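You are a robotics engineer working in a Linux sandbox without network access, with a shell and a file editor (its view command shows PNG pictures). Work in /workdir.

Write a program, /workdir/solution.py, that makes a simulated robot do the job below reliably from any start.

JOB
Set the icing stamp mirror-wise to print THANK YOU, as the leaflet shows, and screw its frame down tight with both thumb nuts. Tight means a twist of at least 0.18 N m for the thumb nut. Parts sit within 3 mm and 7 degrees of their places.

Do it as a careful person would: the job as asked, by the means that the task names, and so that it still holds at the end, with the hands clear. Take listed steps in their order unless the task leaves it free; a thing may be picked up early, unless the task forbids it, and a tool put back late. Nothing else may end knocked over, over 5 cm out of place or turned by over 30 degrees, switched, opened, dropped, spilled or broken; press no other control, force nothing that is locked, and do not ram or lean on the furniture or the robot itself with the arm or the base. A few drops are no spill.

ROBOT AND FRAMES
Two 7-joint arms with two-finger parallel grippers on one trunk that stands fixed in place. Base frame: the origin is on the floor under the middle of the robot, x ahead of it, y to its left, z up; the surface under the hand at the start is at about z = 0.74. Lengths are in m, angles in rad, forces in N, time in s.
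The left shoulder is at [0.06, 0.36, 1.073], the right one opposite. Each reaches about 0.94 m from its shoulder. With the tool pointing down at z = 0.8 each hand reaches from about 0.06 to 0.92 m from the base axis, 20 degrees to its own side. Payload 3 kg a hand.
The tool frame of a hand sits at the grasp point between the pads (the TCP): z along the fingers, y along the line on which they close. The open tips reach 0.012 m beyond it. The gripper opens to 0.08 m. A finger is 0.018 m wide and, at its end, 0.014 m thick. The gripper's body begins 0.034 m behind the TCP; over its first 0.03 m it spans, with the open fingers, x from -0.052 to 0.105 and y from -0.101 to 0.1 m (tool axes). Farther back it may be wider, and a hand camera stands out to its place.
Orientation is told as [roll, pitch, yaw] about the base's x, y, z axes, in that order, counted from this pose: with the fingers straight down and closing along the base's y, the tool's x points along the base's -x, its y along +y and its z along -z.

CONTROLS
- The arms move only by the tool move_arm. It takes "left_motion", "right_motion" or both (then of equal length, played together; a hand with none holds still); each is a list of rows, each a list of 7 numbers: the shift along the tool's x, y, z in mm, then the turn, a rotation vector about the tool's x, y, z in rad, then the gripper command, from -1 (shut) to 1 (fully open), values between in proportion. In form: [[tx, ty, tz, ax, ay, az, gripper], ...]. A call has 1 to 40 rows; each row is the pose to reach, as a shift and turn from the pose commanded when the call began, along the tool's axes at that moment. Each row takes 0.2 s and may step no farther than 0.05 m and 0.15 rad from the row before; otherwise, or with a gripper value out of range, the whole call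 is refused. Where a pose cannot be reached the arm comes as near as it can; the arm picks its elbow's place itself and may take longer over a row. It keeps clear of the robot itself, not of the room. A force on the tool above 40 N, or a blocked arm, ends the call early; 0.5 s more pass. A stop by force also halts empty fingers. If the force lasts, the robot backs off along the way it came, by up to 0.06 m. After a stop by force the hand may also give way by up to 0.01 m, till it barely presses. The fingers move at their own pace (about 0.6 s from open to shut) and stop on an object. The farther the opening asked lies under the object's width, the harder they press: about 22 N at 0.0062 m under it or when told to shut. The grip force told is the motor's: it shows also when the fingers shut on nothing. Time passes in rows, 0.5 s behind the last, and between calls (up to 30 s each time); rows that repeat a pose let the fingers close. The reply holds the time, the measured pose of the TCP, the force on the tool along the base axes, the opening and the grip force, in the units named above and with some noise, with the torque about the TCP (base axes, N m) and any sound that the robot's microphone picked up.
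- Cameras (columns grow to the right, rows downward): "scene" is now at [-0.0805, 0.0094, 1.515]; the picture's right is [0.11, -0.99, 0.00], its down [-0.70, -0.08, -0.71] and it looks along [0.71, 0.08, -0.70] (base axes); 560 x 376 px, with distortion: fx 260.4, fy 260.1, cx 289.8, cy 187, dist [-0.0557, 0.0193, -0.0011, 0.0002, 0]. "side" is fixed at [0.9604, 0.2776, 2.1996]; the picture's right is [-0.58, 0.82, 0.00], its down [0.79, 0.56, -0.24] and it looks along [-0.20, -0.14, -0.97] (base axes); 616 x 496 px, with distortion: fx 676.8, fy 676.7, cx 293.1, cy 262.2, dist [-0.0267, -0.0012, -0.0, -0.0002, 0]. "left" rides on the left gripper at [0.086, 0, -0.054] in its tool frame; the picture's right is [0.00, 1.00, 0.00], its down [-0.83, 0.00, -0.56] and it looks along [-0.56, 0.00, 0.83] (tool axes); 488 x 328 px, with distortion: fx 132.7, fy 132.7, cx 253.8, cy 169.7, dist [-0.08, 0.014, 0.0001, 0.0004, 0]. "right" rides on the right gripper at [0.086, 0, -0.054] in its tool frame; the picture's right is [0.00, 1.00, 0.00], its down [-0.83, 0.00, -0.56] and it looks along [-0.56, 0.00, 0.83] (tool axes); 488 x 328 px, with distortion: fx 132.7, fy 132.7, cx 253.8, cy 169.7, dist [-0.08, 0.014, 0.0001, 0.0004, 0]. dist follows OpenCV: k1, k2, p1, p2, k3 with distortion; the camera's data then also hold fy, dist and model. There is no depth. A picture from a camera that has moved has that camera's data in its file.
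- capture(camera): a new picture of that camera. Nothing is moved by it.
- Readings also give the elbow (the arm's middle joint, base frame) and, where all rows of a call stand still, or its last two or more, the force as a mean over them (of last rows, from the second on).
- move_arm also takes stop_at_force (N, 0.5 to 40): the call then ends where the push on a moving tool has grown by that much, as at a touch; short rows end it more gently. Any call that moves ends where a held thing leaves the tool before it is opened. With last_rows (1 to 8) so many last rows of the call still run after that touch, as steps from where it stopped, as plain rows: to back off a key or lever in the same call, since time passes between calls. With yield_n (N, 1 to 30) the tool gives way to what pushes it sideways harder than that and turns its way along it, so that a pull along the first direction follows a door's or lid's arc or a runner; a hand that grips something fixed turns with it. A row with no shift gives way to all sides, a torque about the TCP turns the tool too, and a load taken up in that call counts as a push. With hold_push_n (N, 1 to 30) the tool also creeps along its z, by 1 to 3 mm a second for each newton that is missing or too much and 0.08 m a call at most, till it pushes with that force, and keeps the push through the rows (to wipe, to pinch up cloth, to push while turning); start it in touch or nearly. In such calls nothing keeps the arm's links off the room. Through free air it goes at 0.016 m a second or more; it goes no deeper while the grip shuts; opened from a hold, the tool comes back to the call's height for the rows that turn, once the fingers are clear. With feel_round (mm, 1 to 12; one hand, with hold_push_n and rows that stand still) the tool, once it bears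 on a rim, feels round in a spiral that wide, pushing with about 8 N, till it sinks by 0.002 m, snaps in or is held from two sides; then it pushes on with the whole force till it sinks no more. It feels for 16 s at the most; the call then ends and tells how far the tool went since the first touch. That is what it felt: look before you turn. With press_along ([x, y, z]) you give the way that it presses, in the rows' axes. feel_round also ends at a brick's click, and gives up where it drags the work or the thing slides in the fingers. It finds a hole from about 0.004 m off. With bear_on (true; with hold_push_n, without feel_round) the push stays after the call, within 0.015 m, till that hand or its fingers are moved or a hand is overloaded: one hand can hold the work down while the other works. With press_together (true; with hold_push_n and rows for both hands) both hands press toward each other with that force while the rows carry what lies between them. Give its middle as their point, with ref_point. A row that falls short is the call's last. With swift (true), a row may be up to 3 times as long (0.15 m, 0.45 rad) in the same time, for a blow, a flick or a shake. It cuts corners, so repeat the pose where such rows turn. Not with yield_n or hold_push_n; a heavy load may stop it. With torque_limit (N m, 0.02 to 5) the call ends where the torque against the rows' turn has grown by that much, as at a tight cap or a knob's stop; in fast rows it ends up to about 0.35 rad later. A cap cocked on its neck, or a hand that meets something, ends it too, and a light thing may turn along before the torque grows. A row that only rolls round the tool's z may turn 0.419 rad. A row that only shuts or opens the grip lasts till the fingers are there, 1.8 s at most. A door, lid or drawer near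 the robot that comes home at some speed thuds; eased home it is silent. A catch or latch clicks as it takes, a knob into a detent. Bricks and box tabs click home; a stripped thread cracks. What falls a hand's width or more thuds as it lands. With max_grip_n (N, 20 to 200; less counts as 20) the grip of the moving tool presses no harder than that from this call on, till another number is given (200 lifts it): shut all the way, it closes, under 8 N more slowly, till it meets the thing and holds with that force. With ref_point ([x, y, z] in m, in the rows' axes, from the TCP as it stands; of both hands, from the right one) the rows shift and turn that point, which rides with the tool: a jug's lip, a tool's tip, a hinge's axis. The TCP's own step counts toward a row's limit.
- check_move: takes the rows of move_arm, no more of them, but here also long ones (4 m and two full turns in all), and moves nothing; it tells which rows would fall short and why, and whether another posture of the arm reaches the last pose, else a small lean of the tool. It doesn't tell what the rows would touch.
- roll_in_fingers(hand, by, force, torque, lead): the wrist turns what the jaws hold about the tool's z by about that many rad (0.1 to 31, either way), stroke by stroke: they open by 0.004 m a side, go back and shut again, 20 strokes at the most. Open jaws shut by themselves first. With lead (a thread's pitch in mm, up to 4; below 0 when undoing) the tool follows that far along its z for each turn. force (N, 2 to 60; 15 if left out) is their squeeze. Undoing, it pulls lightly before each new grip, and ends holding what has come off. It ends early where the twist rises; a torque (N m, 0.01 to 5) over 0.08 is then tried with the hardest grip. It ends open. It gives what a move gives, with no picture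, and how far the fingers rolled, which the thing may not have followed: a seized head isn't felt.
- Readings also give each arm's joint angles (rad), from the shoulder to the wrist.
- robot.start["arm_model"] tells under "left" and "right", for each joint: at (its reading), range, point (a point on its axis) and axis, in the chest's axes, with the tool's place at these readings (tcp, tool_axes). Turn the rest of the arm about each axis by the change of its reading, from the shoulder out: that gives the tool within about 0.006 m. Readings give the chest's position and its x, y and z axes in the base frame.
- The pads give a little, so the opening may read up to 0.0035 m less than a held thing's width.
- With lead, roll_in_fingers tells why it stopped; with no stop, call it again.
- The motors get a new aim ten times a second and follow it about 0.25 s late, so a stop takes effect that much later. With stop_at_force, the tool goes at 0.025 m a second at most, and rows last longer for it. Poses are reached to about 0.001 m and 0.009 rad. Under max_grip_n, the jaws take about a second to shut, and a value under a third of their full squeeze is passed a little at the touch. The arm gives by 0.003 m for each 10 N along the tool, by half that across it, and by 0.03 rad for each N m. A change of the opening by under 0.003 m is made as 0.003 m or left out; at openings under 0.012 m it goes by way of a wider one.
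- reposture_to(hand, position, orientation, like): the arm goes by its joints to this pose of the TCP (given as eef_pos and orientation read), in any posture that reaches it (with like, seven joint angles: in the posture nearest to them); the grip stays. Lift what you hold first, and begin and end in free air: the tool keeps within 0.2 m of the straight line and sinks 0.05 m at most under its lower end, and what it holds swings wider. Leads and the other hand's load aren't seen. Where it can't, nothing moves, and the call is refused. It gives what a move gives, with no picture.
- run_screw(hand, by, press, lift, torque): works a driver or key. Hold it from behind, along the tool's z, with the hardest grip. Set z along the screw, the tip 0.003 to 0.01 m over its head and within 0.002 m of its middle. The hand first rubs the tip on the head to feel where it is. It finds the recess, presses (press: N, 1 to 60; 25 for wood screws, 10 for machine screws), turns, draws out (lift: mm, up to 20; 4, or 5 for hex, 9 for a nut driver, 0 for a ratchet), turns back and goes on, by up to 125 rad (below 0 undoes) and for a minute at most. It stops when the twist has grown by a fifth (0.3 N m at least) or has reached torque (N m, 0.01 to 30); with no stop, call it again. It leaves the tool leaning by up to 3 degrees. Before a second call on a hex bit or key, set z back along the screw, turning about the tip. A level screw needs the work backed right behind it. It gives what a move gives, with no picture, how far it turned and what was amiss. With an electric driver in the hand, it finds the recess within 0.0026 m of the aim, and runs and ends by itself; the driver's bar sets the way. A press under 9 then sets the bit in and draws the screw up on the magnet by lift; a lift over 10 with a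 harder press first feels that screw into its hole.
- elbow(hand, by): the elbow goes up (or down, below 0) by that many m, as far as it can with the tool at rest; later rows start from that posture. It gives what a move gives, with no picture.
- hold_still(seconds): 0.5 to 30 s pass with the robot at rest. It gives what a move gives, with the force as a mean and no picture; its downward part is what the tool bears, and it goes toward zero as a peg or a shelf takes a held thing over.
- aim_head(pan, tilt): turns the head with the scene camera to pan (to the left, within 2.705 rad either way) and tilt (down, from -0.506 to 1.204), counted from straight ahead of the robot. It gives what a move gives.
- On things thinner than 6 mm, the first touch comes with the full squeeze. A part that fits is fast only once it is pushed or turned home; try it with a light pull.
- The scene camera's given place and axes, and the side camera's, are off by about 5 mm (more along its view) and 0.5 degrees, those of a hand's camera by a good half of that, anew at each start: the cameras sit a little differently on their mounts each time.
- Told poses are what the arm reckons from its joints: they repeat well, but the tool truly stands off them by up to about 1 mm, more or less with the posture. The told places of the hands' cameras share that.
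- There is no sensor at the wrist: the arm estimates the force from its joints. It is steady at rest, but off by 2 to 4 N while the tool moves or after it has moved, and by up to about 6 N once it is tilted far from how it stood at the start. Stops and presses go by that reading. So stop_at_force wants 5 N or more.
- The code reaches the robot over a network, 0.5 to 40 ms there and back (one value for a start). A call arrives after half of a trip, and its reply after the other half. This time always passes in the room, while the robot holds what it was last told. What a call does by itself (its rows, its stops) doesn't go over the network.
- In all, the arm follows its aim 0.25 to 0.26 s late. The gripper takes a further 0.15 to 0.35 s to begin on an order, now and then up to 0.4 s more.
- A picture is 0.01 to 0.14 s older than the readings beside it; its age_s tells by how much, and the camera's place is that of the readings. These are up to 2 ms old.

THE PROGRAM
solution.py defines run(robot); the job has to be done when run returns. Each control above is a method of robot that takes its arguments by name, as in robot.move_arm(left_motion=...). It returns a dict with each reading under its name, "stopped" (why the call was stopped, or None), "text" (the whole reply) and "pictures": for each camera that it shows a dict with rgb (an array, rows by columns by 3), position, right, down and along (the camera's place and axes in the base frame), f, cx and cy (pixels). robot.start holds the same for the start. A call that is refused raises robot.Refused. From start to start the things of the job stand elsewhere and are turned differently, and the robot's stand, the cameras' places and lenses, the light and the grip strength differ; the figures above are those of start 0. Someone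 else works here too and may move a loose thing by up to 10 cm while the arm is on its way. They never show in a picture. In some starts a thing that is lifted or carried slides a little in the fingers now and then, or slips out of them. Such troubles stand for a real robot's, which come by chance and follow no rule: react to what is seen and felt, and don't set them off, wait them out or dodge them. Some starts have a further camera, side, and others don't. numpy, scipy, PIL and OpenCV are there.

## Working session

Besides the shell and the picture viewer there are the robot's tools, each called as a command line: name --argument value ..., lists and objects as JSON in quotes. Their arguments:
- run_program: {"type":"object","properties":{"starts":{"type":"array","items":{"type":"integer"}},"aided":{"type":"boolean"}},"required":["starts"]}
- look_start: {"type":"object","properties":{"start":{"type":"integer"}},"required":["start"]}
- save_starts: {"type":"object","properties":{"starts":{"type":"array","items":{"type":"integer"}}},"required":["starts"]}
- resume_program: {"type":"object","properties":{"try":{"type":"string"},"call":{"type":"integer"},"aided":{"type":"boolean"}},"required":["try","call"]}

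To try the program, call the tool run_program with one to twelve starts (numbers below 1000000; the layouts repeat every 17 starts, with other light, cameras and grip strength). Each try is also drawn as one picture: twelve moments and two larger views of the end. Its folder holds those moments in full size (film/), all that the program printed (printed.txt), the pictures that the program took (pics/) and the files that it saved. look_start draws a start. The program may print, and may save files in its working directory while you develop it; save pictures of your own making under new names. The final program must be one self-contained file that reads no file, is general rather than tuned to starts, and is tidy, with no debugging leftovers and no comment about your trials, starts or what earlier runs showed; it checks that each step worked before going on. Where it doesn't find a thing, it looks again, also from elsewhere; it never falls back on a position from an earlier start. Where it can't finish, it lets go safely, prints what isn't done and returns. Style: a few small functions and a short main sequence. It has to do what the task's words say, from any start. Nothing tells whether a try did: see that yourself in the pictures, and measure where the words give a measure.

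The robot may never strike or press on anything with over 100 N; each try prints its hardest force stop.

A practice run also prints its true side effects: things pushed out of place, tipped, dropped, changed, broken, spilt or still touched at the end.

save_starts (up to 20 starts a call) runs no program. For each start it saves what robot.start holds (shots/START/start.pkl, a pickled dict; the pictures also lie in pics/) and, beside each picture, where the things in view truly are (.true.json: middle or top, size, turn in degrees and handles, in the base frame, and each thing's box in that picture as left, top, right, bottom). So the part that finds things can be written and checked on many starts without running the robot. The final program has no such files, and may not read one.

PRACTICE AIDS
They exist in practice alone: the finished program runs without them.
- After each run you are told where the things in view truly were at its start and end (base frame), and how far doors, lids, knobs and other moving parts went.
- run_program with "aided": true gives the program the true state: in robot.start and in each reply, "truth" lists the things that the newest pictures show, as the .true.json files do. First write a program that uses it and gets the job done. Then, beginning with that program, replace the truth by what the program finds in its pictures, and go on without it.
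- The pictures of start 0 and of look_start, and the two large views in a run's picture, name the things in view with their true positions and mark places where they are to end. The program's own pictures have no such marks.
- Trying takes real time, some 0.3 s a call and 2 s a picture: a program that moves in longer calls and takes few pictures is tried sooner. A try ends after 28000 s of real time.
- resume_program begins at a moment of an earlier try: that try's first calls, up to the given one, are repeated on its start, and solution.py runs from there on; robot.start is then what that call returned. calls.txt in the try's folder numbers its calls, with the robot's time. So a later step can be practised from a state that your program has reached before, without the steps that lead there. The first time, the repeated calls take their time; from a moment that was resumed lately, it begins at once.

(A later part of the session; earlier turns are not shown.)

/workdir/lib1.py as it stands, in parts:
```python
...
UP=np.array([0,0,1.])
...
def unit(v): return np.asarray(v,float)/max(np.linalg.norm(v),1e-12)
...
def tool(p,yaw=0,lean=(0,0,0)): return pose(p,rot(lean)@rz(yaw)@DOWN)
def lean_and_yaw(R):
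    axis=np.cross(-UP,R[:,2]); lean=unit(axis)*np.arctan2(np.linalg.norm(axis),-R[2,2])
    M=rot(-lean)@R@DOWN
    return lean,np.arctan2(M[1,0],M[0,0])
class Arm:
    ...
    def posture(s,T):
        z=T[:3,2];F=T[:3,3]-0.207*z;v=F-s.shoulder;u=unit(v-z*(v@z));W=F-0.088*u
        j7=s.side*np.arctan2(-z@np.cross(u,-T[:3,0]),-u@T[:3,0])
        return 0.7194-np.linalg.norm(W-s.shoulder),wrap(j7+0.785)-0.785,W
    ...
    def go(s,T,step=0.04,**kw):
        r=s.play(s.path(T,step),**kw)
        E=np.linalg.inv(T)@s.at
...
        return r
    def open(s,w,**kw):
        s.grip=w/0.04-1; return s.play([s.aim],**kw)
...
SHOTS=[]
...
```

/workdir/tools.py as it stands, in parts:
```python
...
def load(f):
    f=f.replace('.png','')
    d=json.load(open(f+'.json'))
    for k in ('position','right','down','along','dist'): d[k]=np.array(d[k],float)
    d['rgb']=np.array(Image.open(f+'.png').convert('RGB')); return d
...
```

```bash
cd /workdir && ls && cat lib1.py && cat tools.py
```

```text
cal0.npy
ex1.py
geo1.py
geo2.py
lib0.py
lib1.py
pics
runs
shots
solution.py
start0
tools.py
v
import numpy as np, cv2, pickle
_log=open('log.txt','w')
def log(*a): print(*a,file=_log,flush=True)
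from scipy.spatial.transform import Rotation
DOWN=np.diag([-1.,1.,-1.])
UP=np.array([0,0,1.])
def rot(v): return Rotation.from_rotvec(v).as_matrix()
def rotvec(R): return Rotation.from_matrix(R).as_rotvec()
def rz(a): return rot([0,0,a])
def unit(v): return np.asarray(v,float)/max(np.linalg.norm(v),1e-12)
def wrap(a): return (a+np.pi)%(2*np.pi)-np.pi
def pose(p,R=np.eye(3)):
    T=np.eye(4);T[:3,:3]=R;T[:3,3]=p;return T
def tool(p,yaw=0,lean=(0,0,0)): return pose(p,rot(lean)@rz(yaw)@DOWN)
def lean_and_yaw(R):
    axis=np.cross(-UP,R[:,2]); lean=unit(axis)*np.arctan2(np.linalg.norm(axis),-R[2,2])
    M=rot(-lean)@R@DOWN
    return lean,np.arctan2(M[1,0],M[0,0])
class Arm:
    def __init__(s,robot,name):
        s.robot=robot;s.name=name;s.side=1 if name=='left' else -1
        s.shoulder=np.array([0.06,0.36*s.side,1.073]);s.grip=1.0
        s.r=robot.start;s.aim=s.at
    @property
    def at(s): return pose(s.r[s.name+'_eef_pos'],Rotation.from_euler('xyz',s.r[s.name+'_orientation']).as_matrix()@DOWN)
    def posture(s,T):
        z=T[:3,2];F=T[:3,3]-0.207*z;v=F-s.shoulder;u=unit(v-z*(v@z));W=F-0.088*u
        j7=s.side*np.arctan2(-z@np.cross(u,-T[:3,0]),-u@T[:3,0])
        return 0.7194-np.linalg.norm(W-s.shoulder),wrap(j7+0.785)-0.785,W
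    def path(s,T,step=0.04,astep=0.13):
        l0,y0=lean_and_yaw(s.aim[:3,:3]);l1,y1=lean_and_yaw(T[:3,:3])
        j=s.r[s.name+'_joint angles'][6];j0=j+wrap(s.posture(s.aim)[1]-j)
        want=s.side*(s.posture(T)[1]-j0); dy=want+wrap(y1-y0-want)
        d=T[:3,3]-s.aim[:3,3]
        n=int(max(1,np.ceil(np.linalg.norm(d)/step),np.ceil(np.hypot(np.linalg.norm(l1-l0),0)/astep+abs(dy)/astep)))
        return [tool(s.aim[:3,3]+d*k/n,y0+dy*k/n,l0+(l1-l0)*k/n) for k in range(1,n+1)]
    def play(s,poses,**kw):
        for i in range(0,len(poses),20):
            part=poses[i:i+20];inv=np.linalg.inv(s.aim)
            rows=[[*(1000*(inv@T)[:3,3]).tolist(),*rotvec((inv@T)[:3,:3]).tolist(),s.grip] for T in part]
            s.r=s.robot.move_arm(**{s.name+'_motion':rows},**kw)
            if s.r['stopped']:
                s.aim=s.at;return s.r
            s.aim=part[-1]
        return s.r
    def go(s,T,step=0.04,**kw):
        r=s.play(s.path(T,step),**kw)
        E=np.linalg.inv(T)@s.at
        log(s.name,'go',np.round(T[:3,3],4),'err mm',np.round((s.at[:3,3]-T[:3,3])*1000,1),'mrad',np.round(rotvec(E[:3,:3])*1000),(r['stopped'] or '')[:70],r[s.name+'_joint angles'],np.round(s.posture(T)[:2],3))
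        if np.linalg.norm(E[:3,3])>0.003 and not r['stopped']: log(r['text']); s.aim=s.at
        return r
    def open(s,w,**kw):
        s.grip=w/0.04-1; return s.play([s.aim],**kw)
    def look(s):
        r=s.robot.capture(camera=s.name); return r['pictures'][s.name]
SHOTS=[]
def shot(arm,tag):
    r=arm.robot.capture(camera=arm.name);c=dict(r['pictures'][arm.name]);c.update(tag=tag,tool=arm.at,hand=arm.name,width=arm.r[arm.name+'_width'],truth=r.get('truth'))
    SHOTS.append(c);pickle.dump(SHOTS,open('shots.pkl','wb'));return c
def view(arm,p,yaw,back=0.086,z=0.82,lean=(0,0,0)):
    T=tool([p[0]+back*np.cos(yaw),p[1]+back*np.sin(yaw),z],yaw,lean)
    s,j,_=arm.posture(T)
    if s<0.004 or not -3.55<j<1.98: return None
    arm.go(T);return T
np.set_printoptions(suppress=True,linewidth=200)
def extra(r): return [l for l in r['text'].split('\n') if not l.startswith(('left','right','chest','head','t:'))]
def truth(arm):
    t=shot(arm,'t')['truth'];return t
def tr(arm,name):
    print([(t['centre'],t['yaw'],t['tilt']) for t in truth(arm) if name in t['name']])
import pickle, json, numpy as np, cv2
from PIL import Image
def up(a,k): return cv2.resize(a,None,fx=k,fy=k,interpolation=cv2.INTER_CUBIC)
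def save(a,n): Image.fromarray(np.clip(a,0,255).astype(np.uint8)).save(n)
def load(f):
    f=f.replace('.png','')
    d=json.load(open(f+'.json'))
    for k in ('position','right','down','along','dist'): d[k]=np.array(d[k],float)
    d['rgb']=np.array(Image.open(f+'.png').convert('RGB')); return d
def proj(c,P):
    q=(np.asarray(P,float)-c['position'])@np.array([c['right'],c['down'],c['along']]).T
    z=np.maximum(q[...,2],1e-6); x=q[...,0]/z;y=q[...,1]/z
    k1,k2,p1,p2,k3=c['dist']; r2=x*x+y*y; g=1+k1*r2+k2*r2*r2+k3*r2**3
    return np.stack([c['f']*(x*g+2*p1*x*y+p2*(r2+2*x*x))+c['cx'], c['fy']*(y*g+p1*(r2+2*y*y)+2*p2*x*y)+c['cy']],-1)
def ortho(c,o,u,v,w,h,res):
    a=(np.arange(int(w/res))+.5)*res-w/2; b=(np.arange(int(h/res))+.5)*res-h/2
    P=np.array(o)+a[None,:,None]*np.array(u)+b[:,None,None]*np.array(v)
    m=proj(c,P).astype(np.float32)
    return cv2.remap(c['rgb'],m[...,0],m[...,1],cv2.INTER_CUBIC)
def top(c,o,w,h,res): return ortho(c,o,[0,-1,0],[-1,0,0],w,h,res)
import glob
def pics(run,cam=''): return [load(f) for f in sorted(glob.glob(f'runs/{run}/pics/*{cam}.png')) if '/000_' not in f]
def grid(ims,n):
    h=max(i.shape[0] for i in ims);w=max(i.shape[1] for i in ims)
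    ims=[np.pad(i,((0,h-i.shape[0]),(0,w-i.shape[1]),(0,0))) for i in ims]
    ims=ims+[np.zeros_like(ims[0])]*(-len(ims)%n)
    return np.vstack([np.hstack(ims[i:i+n]) for i in range(0,len(ims),n)])
```

```bash
cd /workdir && cat geo1.py geo2.py ex1.py; ls runs shots/0 shots/0/pics; cat shots/0/pics/*scene.true.json | head -80
```

```text
from tools import *
from scipy.optimize import least_squares
from scipy.spatial.transform import Rotation
from scipy.ndimage import map_coordinates
def rot(v): return Rotation.from_rotvec(v).as_matrix()
def pose(p,R=np.eye(3)):
    T=np.eye(4);T[:3,:3]=R;T[:3,3]=p;return T
def cam(c,d):
    R=np.array([c['right'],c['down'],c['along']]).T; c=dict(c)
    c['position']=c['position']+R@d[:3]; R=R@rot(d[3:]); c['right'],c['down'],c['along']=R.T; return c
def rect(cx,cy,hx,hy,z,n,sign):
    P=[];D=[];N=[]
    for a,b,nn in (((-1,-1),(1,-1),(0,-1)),((1,-1),(1,1),(1,0)),((1,1),(-1,1),(0,1)),((-1,1),(-1,-1),(-1,0))):
        for t in np.linspace(0.15,0.85,n):
            q=np.array(a)*(1-t)+np.array(b)*t
            P.append([cx+q[0]*hx,cy+q[1]*hy,z]);D.append([(b[0]-a[0])/2,(b[1]-a[1])/2,0]);N.append([nn[0]*sign,nn[1]*sign,0])
    return P,D,N
def cat(L): return [np.vstack([l[i] for l in L]).astype(float) for i in range(3)]
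def search(c,ch,P,D,N,r):
    uv=proj(c,P);t=proj(c,P+D*1e-4)-uv;t/=np.linalg.norm(t,axis=1)[:,None]+1e-12
    n=np.c_[-t[:,1],t[:,0]];n*=np.sign(np.sum(n*(proj(c,P+N*1e-4)-uv),1))[:,None]
    s=np.arange(-r-.5,r+.51,0.25)
    q=uv[:,None]+s[None,:,None]*n[:,None]
    pr=sum(map_coordinates(ch,[q[...,1]+k*t[:,1:2],q[...,0]+k*t[:,0:1]],order=3,mode='nearest',prefilter=False) for k in (-1,0,1))/3
    g=pr[:,:-2]-pr[:,2:];i=np.argmax(g[:,1:-1],1)+1;a=np.arange(len(P))
    g0,g1,g2=g[a,i-1],g[a,i],g[a,i+1];off=np.clip(0.5*(g0-g2)/np.minimum(g0-2*g1+g2,-1e-9),-1,1)
    ok=(i>1)&(i<g.shape[1]-2)&(uv[:,0]>8)&(uv[:,0]<480)&(uv[:,1]>5)&(uv[:,1]<200)
    return uv+(s[1:-1][i]+off*.25)[:,None]*n,n,g1*2,ok
def gn(res,x,sc,n=4):
    r0=res(x);J=np.array([(res(x+1e-5*e)-r0)/1e-5 for e in np.eye(len(x))]).T;d=np.zeros(len(x))
    for k in range(8):
        w=1/(1+((r0+J@d)/sc)**2); w[-1]=100
        d=-np.linalg.solve(J.T@(J*w[:,None])+np.eye(len(x)),J.T@(w*r0))
    return x+d
if __name__=='__main__':
    S=pickle.load(open('runs/006_start0/shots.pkl','rb'))
    def block(x):
        px,hx,hy,ry,ox,oy=x[4:10]
        P,D,N=cat([rect(i*px,j*ry,hx,hy,0,6,-1) for i in range(-2,3) for j in (-1,1)]+[rect(0,0,ox,oy,0,20,1)])
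        R=rot([0,0,x[3]]);return P@R.T+x[:3],D@R.T,N@R.T
    def frame(x):
        hx,hy,ry,ox,oy=x[4:9]
        P,D,N=cat([rect(0,j*ry,hx,hy,0,14,-1) for j in (-1,1)]+[rect(0,0,ox,oy,0,20,1)])
        R=rot([0,0,x[3]]);return P@R.T+x[:3],D@R.T,N@R.T
    x=np.r_[np.zeros(6),0.751,0.077,0.772,-np.pi/2,0.023,0.0105,0.0135,0.022,0.110,0.050,0.614,0.107,0.767,np.radians(-87),0.057,0.0105,0.022,0.108,0.052]
    def model(x,c): return block(x[6:16]) if c['tag']=='block' else frame(x[16:])
    V=[c for c in S[:26]]
    for r in (5,4,3,2,1.5,1.5):
        obs=[]
        for c in V:
            f=c['rgb'].astype(float);ch=f[...,1]-f[...,0] if c['tag']=='block' else f[...,0]
            if c['tag']=='block': ch=f[...,1]-0.7*f[...,0]-0.3*f[...,2]
            P,D,N=model(x,c);cc=cam(c,x[:6]);q,n,g,ok=search(cc,ch,P,D,N,r)
            ok&=(g>6)&(np.sum(N*(cc['position']-P),1)<0.003)&(np.linalg.norm(cc['position']-P,axis=1)<0.17)
            obs.append((q,n,ok))
        def res(x): return np.concatenate([np.sum((proj(cam(c,x[:6]),model(x,c)[0])-q)*n,1)[ok] for c,(q,n,ok) in zip(V,obs)]+[[(x[18]-0.767)*1e3]])
        x=gn(res,x,r*0.3)
        print(r,np.median(abs(res(x))).round(3),len(res(x)),np.round(x[:6]*1e3,2),np.round(x[6:16]*1e3,2),np.round(x[16:]*1e3,2))
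    np.save('cal0.npy',x)
    for c,(q,n,ok) in zip(V,obs):
        e=np.sum((proj(cam(c,x[:6]),model(x,c)[0])-q)*n,1)[ok];print(c['tag'],ok.sum(),np.median(abs(e)).round(2),end='; ')
from geo1 import *
np.set_printoptions(linewidth=200,suppress=True)
S=pickle.load(open('runs/006_start0/shots.pkl','rb'));X=np.load('cal0.npy')
def block(x):
    hx,hy,ry,ox,oy=x[6:];px=0.023
    P,D,N=cat([rect(i*px,j*ry,hx,hy,0,6,-1) for i in range(-2,3) for j in (-1,1)]+[rect(0,0,ox,oy,0,20,1)])
    R=rot([x[4],x[5],0])@rot([0,0,x[3]]);return P@R.T+x[:3],D@R.T,N@R.T
def frame(x):
    hx,hy,ry,oy=x[6:];ox=0.108
    P,D,N=cat([rect(0,j*ry,hx,hy,0,14,-1) for j in (-1,1)]+[rect(0,0,ox,oy,0,20,1)])
    R=rot([x[4],x[5],0])@rot([0,0,x[3]]);return P@R.T+x[:3],D@R.T,N@R.T
out=[]
for i,c in enumerate(S[:26]):
    b=c['tag']=='block';model=block if b else frame
    x=np.r_[X[6:10],0,0,X[11:16]] if b else np.r_[X[16:20],0,0,X[20:23],X[24]]
    x0=x.copy()
    cc=cam(c,X[:6]);f=c['rgb'].astype(float);ch=f[...,1]-0.7*f[...,0]-0.3*f[...,2] if b else f[...,0]
    for r in (4,3,2,2):
        P,D,N=model(x);q,n,g,ok=search(cc,ch,P,D,N,r)
        ok&=(g>6)&(np.linalg.norm(cc['position']-P,axis=1)<0.2)
        if b: ok&=(np.sum(N*(cc['position']-P),1)<0.003)|(np.arange(len(P))>=240)
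        res=lambda x:np.r_[np.sum((proj(cc,model(x)[0])-q)*n,1)[ok],(x-x0)[6:]*300,(x-x0)[4:6]*100,0]
        x=gn(res,x,r*0.2)
    print(i,c['tag'],ok.sum(),np.median(abs(res(x))).round(2),np.round(x*1e3,1),round(c['age_s'],2))
    if i in (0,5,10,18):
        im=up(c['rgb'],3).copy()
        for p in proj(cc,model(x)[0]): cv2.circle(im,tuple(np.int32((p+0.5)*3*16-8)),16,(255,0,0),-1,cv2.LINE_AA,4)
        out.append(im[:620,250:1250])
save(grid(out,2),'v/a.png')
def run(robot):
    L=Arm(robot,'left');R=Arm(robot,'right')
    def nut(): return [t['yaw'] for t in truth(L) if 'nut' in t['name']][0]
    p=L.at[:3,3].copy();L.aim=tool(p,lean_and_yaw(L.at[:3,:3])[1])
    for w in (0.04,0):
        D=[]
        for k in range(6):
            L.open(0.04);L.go(tool(p,0));L.open(w);m0=L.play([L.aim]*2)['left_moment'][2]
            m=[L.play([tool(p,-0.1*i) for i in range(1,6)])['left_moment'][2]]
            for j in range(3): m.append(robot.hold_still(seconds=0.5)['left_moment'][2])
            D.append(np.array(m)-m0)
        print(w,np.mean(D,0).round(3),np.std(D,0).round(3),nut())
    for w,lims in ((0.04,(0.1,0.15)),(0,(0.15,0.2,0.25,0.3,0.35))):
        for lim in lims:
            o=[]
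            for k in range(4):
                L.open(0.04);L.go(tool(p,0));L.open(w)
                r=L.play([tool(p,-0.06*i) for i in range(1,9)],torque_limit=lim);o.append((bool(r['stopped']),r['left_orientation'][2]))
            print(w,lim,o)
    print(nut())
    for f in (10,15,20,25,30):
        L.open(0.04);L.go(tool(p+[0,0,0.002],0));L.open(0)
        r=L.play([L.aim]*15,hold_push_n=f);print(f,((L.at[2,3]-p[2]-0.002)*1e3).round(1),r['left_contact_force']);L.aim=L.at
runs:
002_start0
003_start0
004_start0
005_start0
006_start0
007_start0
008_start0
009_start0
010_start0
011_start0

shots/0:
pics
start.pkl

shots/0/pics:
000_left.json
000_left.png
000_left.true.json
000_right.json
000_right.png
000_right.true.json
000_scene.json
000_scene.png
000_scene.true.json
000_side.json
000_side.png
000_side.true.json
{"time_s": 0.0, "things": [{"name": "stamp block", "centre": [0.751, 0.077, 0.771], "size": [0.222, 0.104, 0.039], "yaw": 90.0, "tilt": 0, "foot_top_z": [0.752, 0.791], "box": [267, 163, 320, 185]}, {"name": "letter t tile", "centre": [0.625, 0.406, 0.764], "size": [0.02, 0.026, 0.024], "yaw": 47.0, "tilt": 0, "foot_top_z": [0.752, 0.775], "box": [207, 185, 215, 194]}, {"name": "letter h tile", "centre": [0.524, 0.017, 0.75], "size": [0.02, 0.026, 0.024], "yaw": 38.0, "tilt": 90, "foot_top_z": [0.74, 0.76], "box": [300, 213, 308, 222]}, {"name": "letter a tile", "centre": [0.852, -0.027, 0.764], "size": [0.02, 0.026, 0.024], "yaw": 162.0, "tilt": 0, "foot_top_z": [0.752, 0.775], "box": [315, 157, 322, 165]}, {"name": "letter n tile", "centre": [0.852, 0.404, 0.764], "size": [0.02, 0.026, 0.024], "yaw": -169.0, "tilt": 0, "foot_top_z": [0.752, 0.775], "box": [224, 152, 230, 159]}, {"name": "letter k tile", "centre": [0.69, 0.387, 0.764], "size": [0.02, 0.026,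 0.024], "yaw": 93.0, "tilt": 0, "foot_top_z": [0.752, 0.775], "box": [217, 176, 224, 183]}, {"name": "heart tile", "centre": [0.63, -0.111, 0.764], "size": [0.02, 0.026, 0.024], "yaw": 24.0, "tilt": 0, "foot_top_z": [0.752, 0.775], "box": [335, 194, 342, 202]}, {"name": "letter y tile", "centre": [0.856, -0.093, 0.764], "size": [0.02, 0.026, 0.024], "yaw": -84.0, "tilt": 0, "foot_top_z": [0.752, 0.775], "box": [330, 158, 335, 165]}, {"name": "letter o tile", "centre": [0.731, 0.274, 0.764], "size": [0.02, 0.026, 0.024], "yaw": 31.0, "tilt": 0, "foot_top_z": [0.752, 0.775], "box": [245, 171, 252, 178]}, {"name": "letter u tile", "centre": [0.751, -0.197, 0.758], "size": [0.02, 0.026, 0.024], "yaw": -32.0, "tilt": 33, "foot_top_z": [0.739, 0.777], "box": [353, 176, 361, 184]}, {"name": "heart tile", "centre": [0.784, 0.4, 0.764], "size": [0.02, 0.026, 0.024], "yaw": -60.0, "tilt": 0, "foot_top_z": [0.752, 0.775], "box": [220, 161, 226, 169]}, {"name": "stamp frame", "centre": [0.614, 0.107, 0.771], "size": [0.216, 0.104, 0.015], "yaw": -87.0, "tilt": 0, "foot_top_z": [0.764, 0.779], "box": [254, 184, 310, 207]}, {"name": "thumb nut", "centre": [0.579, 0.34, 0.757], "size": [0.027, 0.027, 0.011], "yaw": 149.0, "tilt": 0, "foot_top_z": [0.752, 0.763], "box": [220, 196, 227, 202]}, {"name": "thumb nut", "centre": [0.577, -0.07, 0.757], "size": [0.027, 0.027, 0.011], "yaw": -97.0, "tilt": 0, "foot_top_z": [0.752, 0.763], "box": [324, 204, 332, 211]}, {"name": "frame rest", "centre": [0.614, 0.107, 0.758], "size": [0.156, 0.1, 0.012], "yaw": -87.0, "tilt": 0, "foot_top_z": [0.752, 0.764], "box": [262, 198, 303, 209]}, {"name": "blue prep board", "centre": [0.709, 0.113, 0.746], "size": [0.6, 0.33, 0.012], "yaw": -87.0, "tilt": 0, "foot_top_z": [0.74, 0.752], "box": [205, 157,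 361, 216]}]}
```

View /workdir/start0/pics/000_scene.png

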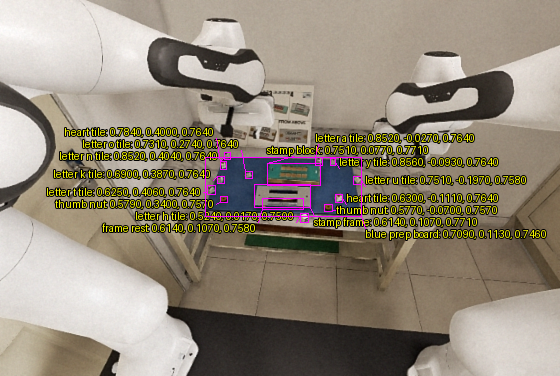

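View /workdir/start0/pics/000_left.png

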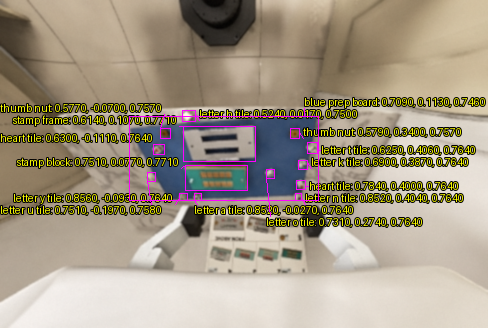

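```bash
cd /workdir && python3 -c "
import json,pickle,glob,numpy as np
for s in range(17):
    st=pickle.load(open(f'shots/{s}/start.pkl','rb'))
    T={}
    for f in glob.glob(f'shots/{s}/pics/*.true.json'):
        for t in json.load(open(f))['things']: T[(t['name'],tuple(t['centre']))]=t
    print('==',s,st['left_eef_pos'],st['right_eef_pos'],st['chest position'] if 'chest position' in st else '')
    print('  ','; '.join(f\"{t['name'].replace('letter ','').replace(' tile','').replace('stamp ','').replace('thumb ','')} {t['centre'][0]:.3f},{t['centre'][1]:.3f},{t['centre'][2]:.3f} {t['yaw']:.0f}\"+(f\" T{t['tilt']}\" if t['tilt'] else '') for t in sorted(T.values(),key=lambda t:t['name'])))
"
```

```text
== 0 [0.5302, 0.2137, 1.1026] [0.5197, -0.2512, 1.0521] [0.0001, -0.0, 1.0731]
   blue prep board 0.709,0.113,0.746 -87; frame rest 0.614,0.107,0.758 -87; heart 0.630,-0.111,0.764 24; heart 0.784,0.400,0.764 -60; a 0.852,-0.027,0.764 162; h 0.524,0.017,0.750 38 T90; k 0.690,0.387,0.764 93; n 0.852,0.404,0.764 -169; o 0.731,0.274,0.764 31; t 0.625,0.406,0.764 47; u 0.751,-0.197,0.758 -32 T33; y 0.856,-0.093,0.764 -84; block 0.751,0.077,0.771 90; frame 0.614,0.107,0.771 -87; nut 0.579,0.340,0.757 149; nut 0.577,-0.070,0.757 -97
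== 1 [0.6259, 0.158, 1.0721] [0.4475, -0.3606, 1.0884] [0.0002, 0.0, 1.0729]
   blue prep board 0.705,-0.055,0.746 -90; frame rest 0.610,-0.055,0.758 -90; heart 0.527,-0.270,0.752 8; heart 0.760,0.242,0.764 60; a 0.892,-0.301,0.751 -61 T102; h 0.632,-0.270,0.764 163; k 0.719,0.098,0.764 161; n 0.887,0.124,0.752 -19; o 0.635,0.238,0.764 38; t 0.548,0.191,0.764 -130; u 0.731,-0.332,0.764 -162; y 0.565,-0.191,0.764 3; block 0.765,-0.055,0.771 -90; frame 0.610,-0.055,0.771 -90; nut 0.615,0.179,0.757 -169; nut 0.800,-0.361,0.754 -9 T53
== 2 [0.6011, 0.2828, 1.0281] [0.6183, -0.2052, 1.0104] [0.0, 0.0002, 1.0729]
   blue prep board 0.700,0.109,0.746 -88; frame rest 0.605,0.107,0.758 -88; heart 0.812,-0.172,0.764 -175; heart 0.616,0.392,0.764 -106; a 0.529,-0.082,0.758 -118 T36; h 0.681,-0.072,0.764 -45; k 0.749,0.352,0.764 -52; n 0.652,0.312,0.764 -122; o 0.731,0.304,0.764 116; t 0.693,0.404,0.764 10; u 0.747,-0.174,0.764 -120; y 0.619,-0.071,0.764 -84; block 0.760,0.111,0.771 -88; frame 0.605,0.107,0.771 -88; nut 0.852,0.215,0.757 14; nut 0.648,-0.184,0.757 144
== 3 [0.551, 0.2395, 1.0163] [0.5146, -0.239, 0.9996] [-0.0002, -0.0001, 1.073]
   blue prep board 0.705,0.045,0.746 -90; frame rest 0.610,0.045,0.758 -90; heart 0.861,-0.045,0.764 89; heart 0.754,0.199,0.764 -9; a 0.541,-0.120,0.764 141; h 0.715,-0.127,0.764 67; k 0.685,0.335,0.764 -77; n 0.696,0.193,0.764 -142; o 0.763,0.334,0.764 116; t 0.901,0.339,0.750 -36 T90; u 0.770,-0.269,0.752 -89; y 0.654,-0.194,0.764 26; block 0.765,0.045,0.771 -90; frame 0.610,0.045,0.771 -90; nut 0.628,0.286,0.757 -73; nut 0.575,-0.209,0.757 57
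== 4 [0.522, 0.0958, 1.0693] [0.5511, -0.3608, 1.0481] [-0.0001, -0.0001, 1.0731]
   blue prep board 0.703,-0.004,0.746 -89; frame rest 0.608,-0.005,0.758 -89; heart 0.672,-0.316,0.758 -31 T34; heart 0.886,-0.052,0.756 -66 T34; a 0.874,-0.323,0.750 130 T90; h 0.641,-0.246,0.764 -46; k 0.837,0.178,0.764 46; n 0.744,0.212,0.764 -136; o 0.554,0.308,0.757 -179 T36; t 0.643,0.292,0.764 -136; u 0.695,-0.244,0.764 71; y 0.788,-0.213,0.764 5; block 0.763,-0.003,0.771 -89; frame 0.608,-0.005,0.771 -89; nut 0.838,0.265,0.757 -64; nut 0.605,-0.302,0.757 -11
== 5 [0.5072, 0.1686, 1.0816] [0.5913, -0.2867, 1.0409] [0.0002, -0.0001, 1.073]
   blue prep board 0.703,0.013,0.746 -88; frame rest 0.608,0.010,0.758 -88; heart 0.832,-0.202,0.764 -175; heart 0.842,0.171,0.764 -25; a 0.675,-0.194,0.764 156; h 0.889,-0.161,0.757 -76 T36; k 0.605,0.337,0.750 120 T90; n 0.690,0.304,0.764 103; o 0.623,0.147,0.764 170; t 0.668,0.148,0.764 -2; u 0.764,-0.223,0.764 19; y 0.607,-0.209,0.764 -144; block 0.763,0.015,0.771 -88; frame 0.608,0.010,0.771 -88; nut 0.602,0.227,0.757 17; nut 0.528,-0.124,0.745 -111
== 6 [0.4987, 0.1487, 1.0815] [0.4516, -0.2854, 1.088] [-0.0002, 0.0002, 1.073]
   blue prep board 0.702,-0.020,0.746 -88; frame rest 0.607,-0.023,0.758 -88; heart 0.776,-0.215,0.764 87; heart 0.641,0.264,0.764 -26; a 0.867,-0.297,0.764 -58; h 0.684,-0.298,0.764 -17; k 0.675,0.132,0.764 -4; n 0.818,0.273,0.764 -164; o 0.881,0.284,0.751 -64 T102; t 0.533,0.257,0.764 29; u 0.715,-0.221,0.764 145; y 0.716,0.127,0.764 -85; block 0.762,-0.018,0.771 -88; frame 0.607,-0.023,0.771 -88; nut 0.694,0.263,0.757 135; nut 0.806,-0.175,0.757 -173
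== 7 [0.5329, 0.2949, 1.014] [0.5403, -0.2557, 1.0153] [0.0001, -0.0001, 1.0731]
   blue prep board 0.698,0.103,0.746 -90; frame rest 0.603,0.103,0.758 -90; heart 0.604,-0.238,0.752 -81 T180; heart 0.756,0.399,0.764 147; a 0.811,-0.082,0.764 24; h 0.603,-0.073,0.764 -69; k 0.723,0.302,0.764 39; n 0.709,0.376,0.764 -177; o 0.799,0.273,0.764 -104; t 0.893,0.255,0.751 -121 T102; u 0.728,-0.154,0.764 113; y 0.793,-0.179,0.764 -20; block 0.758,0.103,0.771 -90; frame 0.603,0.103,0.771 -90; nut 0.554,0.295,0.757 8; nut 0.715,-0.049,0.757 -87
== 8 [0.4864, 0.2549, 1.0431] [0.6032, -0.3008, 1.0212] [0.0, 0.0, 1.0728]
   blue prep board 0.703,0.056,0.746 -91; frame rest 0.608,0.058,0.758 -91; heart 0.676,-0.097,0.764 82; heart 0.701,0.211,0.764 -108; a 0.848,-0.074,0.764 116; h 0.799,-0.092,0.764 -75; k 0.897,0.225,0.750 157 T90; n 0.606,0.346,0.764 -47; o 0.597,0.200,0.764 81; t 0.614,0.262,0.764 113; u 0.747,-0.293,0.752 -82; y 0.526,0.050,0.752 179; block 0.763,0.055,0.771 -91; frame 0.608,0.058,0.771 -91; nut 0.796,0.320,0.757 -97; nut 0.862,0.021,0.757 63
== 9 [0.6012, 0.2821, 1.0515] [0.6504, -0.2426, 1.0135] [-0.0001, 0.0001, 1.073]
   blue prep board 0.690,0.096,0.746 -90; frame rest 0.595,0.096,0.758 -90; heart 0.758,-0.057,0.764 49; heart 0.672,0.255,0.764 64; a 0.796,-0.146,0.764 -114; h 0.831,0.071,0.764 -138; k 0.707,0.325,0.764 -154; n 0.883,0.345,0.751 -111 T102; o 0.574,0.305,0.764 -179; t 0.839,0.175,0.764 -172; u 0.769,-0.227,0.752 170; y 0.894,-0.129,0.752 174 T155; block 0.750,0.095,0.771 -90; frame 0.595,0.096,0.771 -90; nut 0.750,0.250,0.757 3; nut 0.832,-0.010,0.757 170
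== 10 [0.5472, 0.1871, 0.9977] [0.5418, -0.266, 1.0218] [0.0, 0.0, 1.0731]
   blue prep board 0.703,0.014,0.746 -92; frame rest 0.608,0.017,0.758 -92; heart 0.651,-0.226,0.764 91; heart 0.618,0.266,0.764 -5; a 0.891,-0.163,0.750 43 T90; h 0.838,-0.006,0.764 70; k 0.820,0.268,0.764 -17; n 0.712,-0.121,0.764 -106; o 0.549,0.252,0.764 -135; t 0.706,0.197,0.764 -10; u 0.697,-0.335,0.752 68; y 0.635,-0.144,0.764 -83; block 0.741,0.042,0.771 -98; frame 0.608,0.017,0.771 -92; nut 0.750,0.307,0.757 -178; nut 0.829,-0.119,0.757 -141
== 11 [0.5995, 0.2911, 1.0322] [0.4744, -0.2041, 1.0297] [0.0002, -0.0, 1.0729]
   blue prep board 0.710,0.091,0.746 -91; frame rest 0.615,0.093,0.758 -91; heart 0.640,-0.054,0.764 -38; heart 0.552,0.293,0.764 -30; a 0.851,-0.032,0.764 -19; h 0.663,-0.202,0.764 -2; k 0.859,0.038,0.764 -122; n 0.777,0.295,0.764 174; o 0.838,0.401,0.758 -39 T33; t 0.521,0.373,0.751 -120 T102; u 0.697,-0.200,0.764 -2; y 0.519,0.149,0.750 -10 T90; block 0.770,0.090,0.771 -91; frame 0.615,0.093,0.771 -91; nut 0.666,0.236,0.757 -88; nut 0.535,-0.072,0.753 -58 T49
== 12 [0.5472, 0.2168, 1.0626] [0.5711, -0.2562, 1.0477] [-0.0, -0.0, 1.073]
   blue prep board 0.710,0.008,0.746 -90; frame rest 0.615,0.007,0.758 -90; heart 0.716,-0.168,0.764 -112; heart 0.801,0.288,0.764 -36; a 0.731,-0.111,0.764 -30; h 0.838,-0.317,0.751 -6 T102; k 0.571,0.190,0.764 -128; n 0.860,0.285,0.764 36; o 0.676,0.194,0.764 69; t 0.694,0.238,0.764 17; u 0.765,-0.255,0.764 -106; y 0.574,-0.271,0.764 40; block 0.774,0.044,0.771 79; frame 0.615,0.007,0.771 -90; nut 0.569,0.254,0.757 -163; nut 0.613,-0.190,0.757 -146
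== 13 [0.498, 0.1943, 1.0777] [0.5563, -0.2199, 1.0147] [0.0, 0.0002, 1.073]
   blue prep board 0.698,0.100,0.746 -90; frame rest 0.603,0.099,0.758 -90; heart 0.673,-0.196,0.764 -159; heart 0.790,0.264,0.764 -70; a 0.768,-0.088,0.764 -92; h 0.856,-0.179,0.764 101; k 0.662,0.398,0.764 88; n 0.638,-0.044,0.764 66; o 0.620,0.432,0.751 156 T102; t 0.571,0.341,0.764 -163; u 0.727,-0.232,0.752 28; y 0.825,-0.048,0.764 110; block 0.758,0.100,0.771 -90; frame 0.603,0.099,0.771 -90; nut 0.785,0.323,0.757 -1; nut 0.704,-0.049,0.757 143
== 14 [0.5778, 0.2707, 1.0521] [0.5619, -0.2258, 1.0171] [0.0001, -0.0, 1.0731]
   blue prep board 0.719,0.106,0.746 -91; frame rest 0.624,0.108,0.758 -91; heart 0.852,-0.091,0.764 94; heart 0.574,0.367,0.764 21; a 0.802,-0.127,0.764 114; h 0.873,0.178,0.764 -74; k 0.863,0.232,0.764 26; n 0.623,0.311,0.764 -174; o 0.786,0.273,0.764 40; t 0.838,0.395,0.764 72; u 0.695,-0.206,0.758 28 T36; y 0.751,-0.088,0.764 177; block 0.779,0.104,0.771 -91; frame 0.624,0.108,0.771 -91; nut 0.552,0.256,0.753 -57 T49; nut 0.683,-0.083,0.757 -71
== 15 [0.5478, 0.1418, 1.0146] [0.5141, -0.2427, 1.0105] [0.0001, 0.0001, 1.073]
   blue prep board 0.697,0.007,0.746 -89; frame rest 0.602,0.005,0.758 -89; heart 0.860,-0.016,0.764 -121; heart 0.571,0.275,0.764 -162; a 0.579,-0.218,0.764 -131; h 0.603,-0.270,0.764 171; k 0.699,0.160,0.764 -111; n 0.530,0.214,0.764 -52; o 0.627,0.211,0.764 -41; t 0.703,0.207,0.764 -103; u 0.728,-0.326,0.752 -159; y 0.824,-0.279,0.764 2; block 0.757,0.009,0.771 -89; frame 0.602,0.005,0.771 -89; nut 0.684,0.303,0.757 170; nut 0.660,-0.160,0.757 177
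== 16 [0.6231, 0.1968, 1.0147] [0.4582, -0.255, 1.0778] [-0.0001, 0.0001, 1.0731]
   blue prep board 0.707,-0.050,0.746 -92; frame rest 0.612,-0.047,0.758 -92; heart 0.823,-0.210,0.764 6; heart 0.778,0.269,0.750 94 T90; a 0.866,-0.190,0.764 -100; h 0.851,-0.393,0.751 7 T102; k 0.867,-0.102,0.764 -111; n 0.670,0.235,0.764 -135; o 0.566,0.179,0.764 -170; t 0.810,0.180,0.764 -6; u 0.754,-0.329,0.764 2; y 0.870,-0.055,0.764 134; block 0.767,-0.052,0.771 -92; frame 0.612,-0.047,0.771 -92; nut 0.743,0.135,0.757 -165; nut 0.690,-0.203,0.757 -129
```

```bash
cd /workdir && df -h . | tail -1 && free -g | head -2 && cat > ex2.py <<'EOF'
def snap(arm,tag):
    r=arm.robot.capture(camera=arm.name);c=dict(r['pictures'][arm.name]);c.update(tag=tag,tool=arm.at,hand=arm.name,width=arm.r[arm.name+'_width'],truth=r.get('truth'))
    SHOTS.append(c)
    for t in c['truth'] or []:
        if 'tile' in t['name'] or 'nut' in t['name']:
            for k in [k for k in KNOWN if KNOWN[k]['name']==t['name'] and np.linalg.norm(np.array(k[1])-t['centre'])<0.03]: del KNOWN[k]
        KNOWN[(t['name'],tuple(t['centre']))]=t
    return c
KNOWN={}
def near(arm,p,yaw,back,z):
    d=np.array([np.cos(yaw),np.sin(yaw),0]);q=np.array([p[0],p[1],z])+back*d
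    out=unit((q-arm.shoulder)*[1,1,0])
    for k in range(0,12):
        T=tool(q-out*0.004*k,yaw,np.cross(out,UP)*0.03*k)
        s,j,_=arm.posture(T)
        if s>0.006 and -3.55<j<1.98: arm.go(T);return T
def park(arm): arm.go(tool([0.5,0.42*arm.side,0.98],0))
def run(robot):
    L=Arm(robot,'left');R=Arm(robot,'right')
    park(R)
    for arm in (L,R):
        s=arm.side
        for x,y,yaw in ((0.585,0.1,0),(0.585,0.3,0),(0.69,0.3,0),(0.69,0.1,0),(0.785,0.1,0),(0.82,0.3,0),(0.82,0.3,-s*np.pi),(0.785,0.1,-s*np.pi)):
            arm.go(tool([x,y*s,0.875],yaw));snap(arm,'survey')
        b=[t for t in KNOWN.values() if t['name']=='stamp block'][-1]['centre']
        for yaw,back in ((np.pi,0.05),(np.pi/2,0.04),(0,0.03),(-np.pi/2,0.04)):
            if near(arm,b,yaw,back,0.835) is not None: snap(arm,'block')
        if s==1:
            f=[t for t in KNOWN.values() if t['name']=='stamp frame'][-1]['centre']
            for yaw,back in ((0,0.03),(np.pi/2,0.04),(np.pi,0.04)):
                if near(arm,f,yaw,back,0.835) is not None: snap(arm,'frame')
        mine=[t for t in KNOWN.values() if ('tile' in t['name'] or 'nut' in t['name']) and t['centre'][1]*s>0]
        odd=[t for t in mine if t['tilt'] or t['centre'][2]<0.753]
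        plain=[t for t in mine if t not in odd]
        pick=odd+[t for t in plain if 'nut' in t['name']][:1]+sorted([t for t in plain if 'tile' in t['name']],key=lambda t:-np.linalg.norm(t['centre']-arm.shoulder))[:2]
        for t in pick:
            p=t['centre'];y0=np.arctan2(p[1]-arm.shoulder[1],p[0]-arm.shoulder[0])
            seq=[(0,0.015),(2.1,0.015),(np.pi,0.08),(4.2,0.015)] if t in odd else [(0,0.015),(2.1,0.015),(np.pi,0.08)]
            j=arm.r[arm.name+'_joint angles'][6]
            for a,back in (seq if j>-1 else seq[::-1]):
                if near(arm,p,y0-s*a,back,0.825) is not None: snap(arm,(t['name'],tuple(p)))
        arm.go(tool(arm.aim[:3,3]+[-0.03,0,0.05],lean_and_yaw(arm.aim[:3,:3])[1]));park(arm)
    pickle.dump(SHOTS,open('shots.pkl','wb'));print(len(SHOTS))
EOF
cat lib1.py ex2.py > solution.py
```

```text
/dev/vda        252G  1.5G   80G   2% /
               total        used        free      shared  buff/cache   available
Mem:               3           0           3           0           0           3
```

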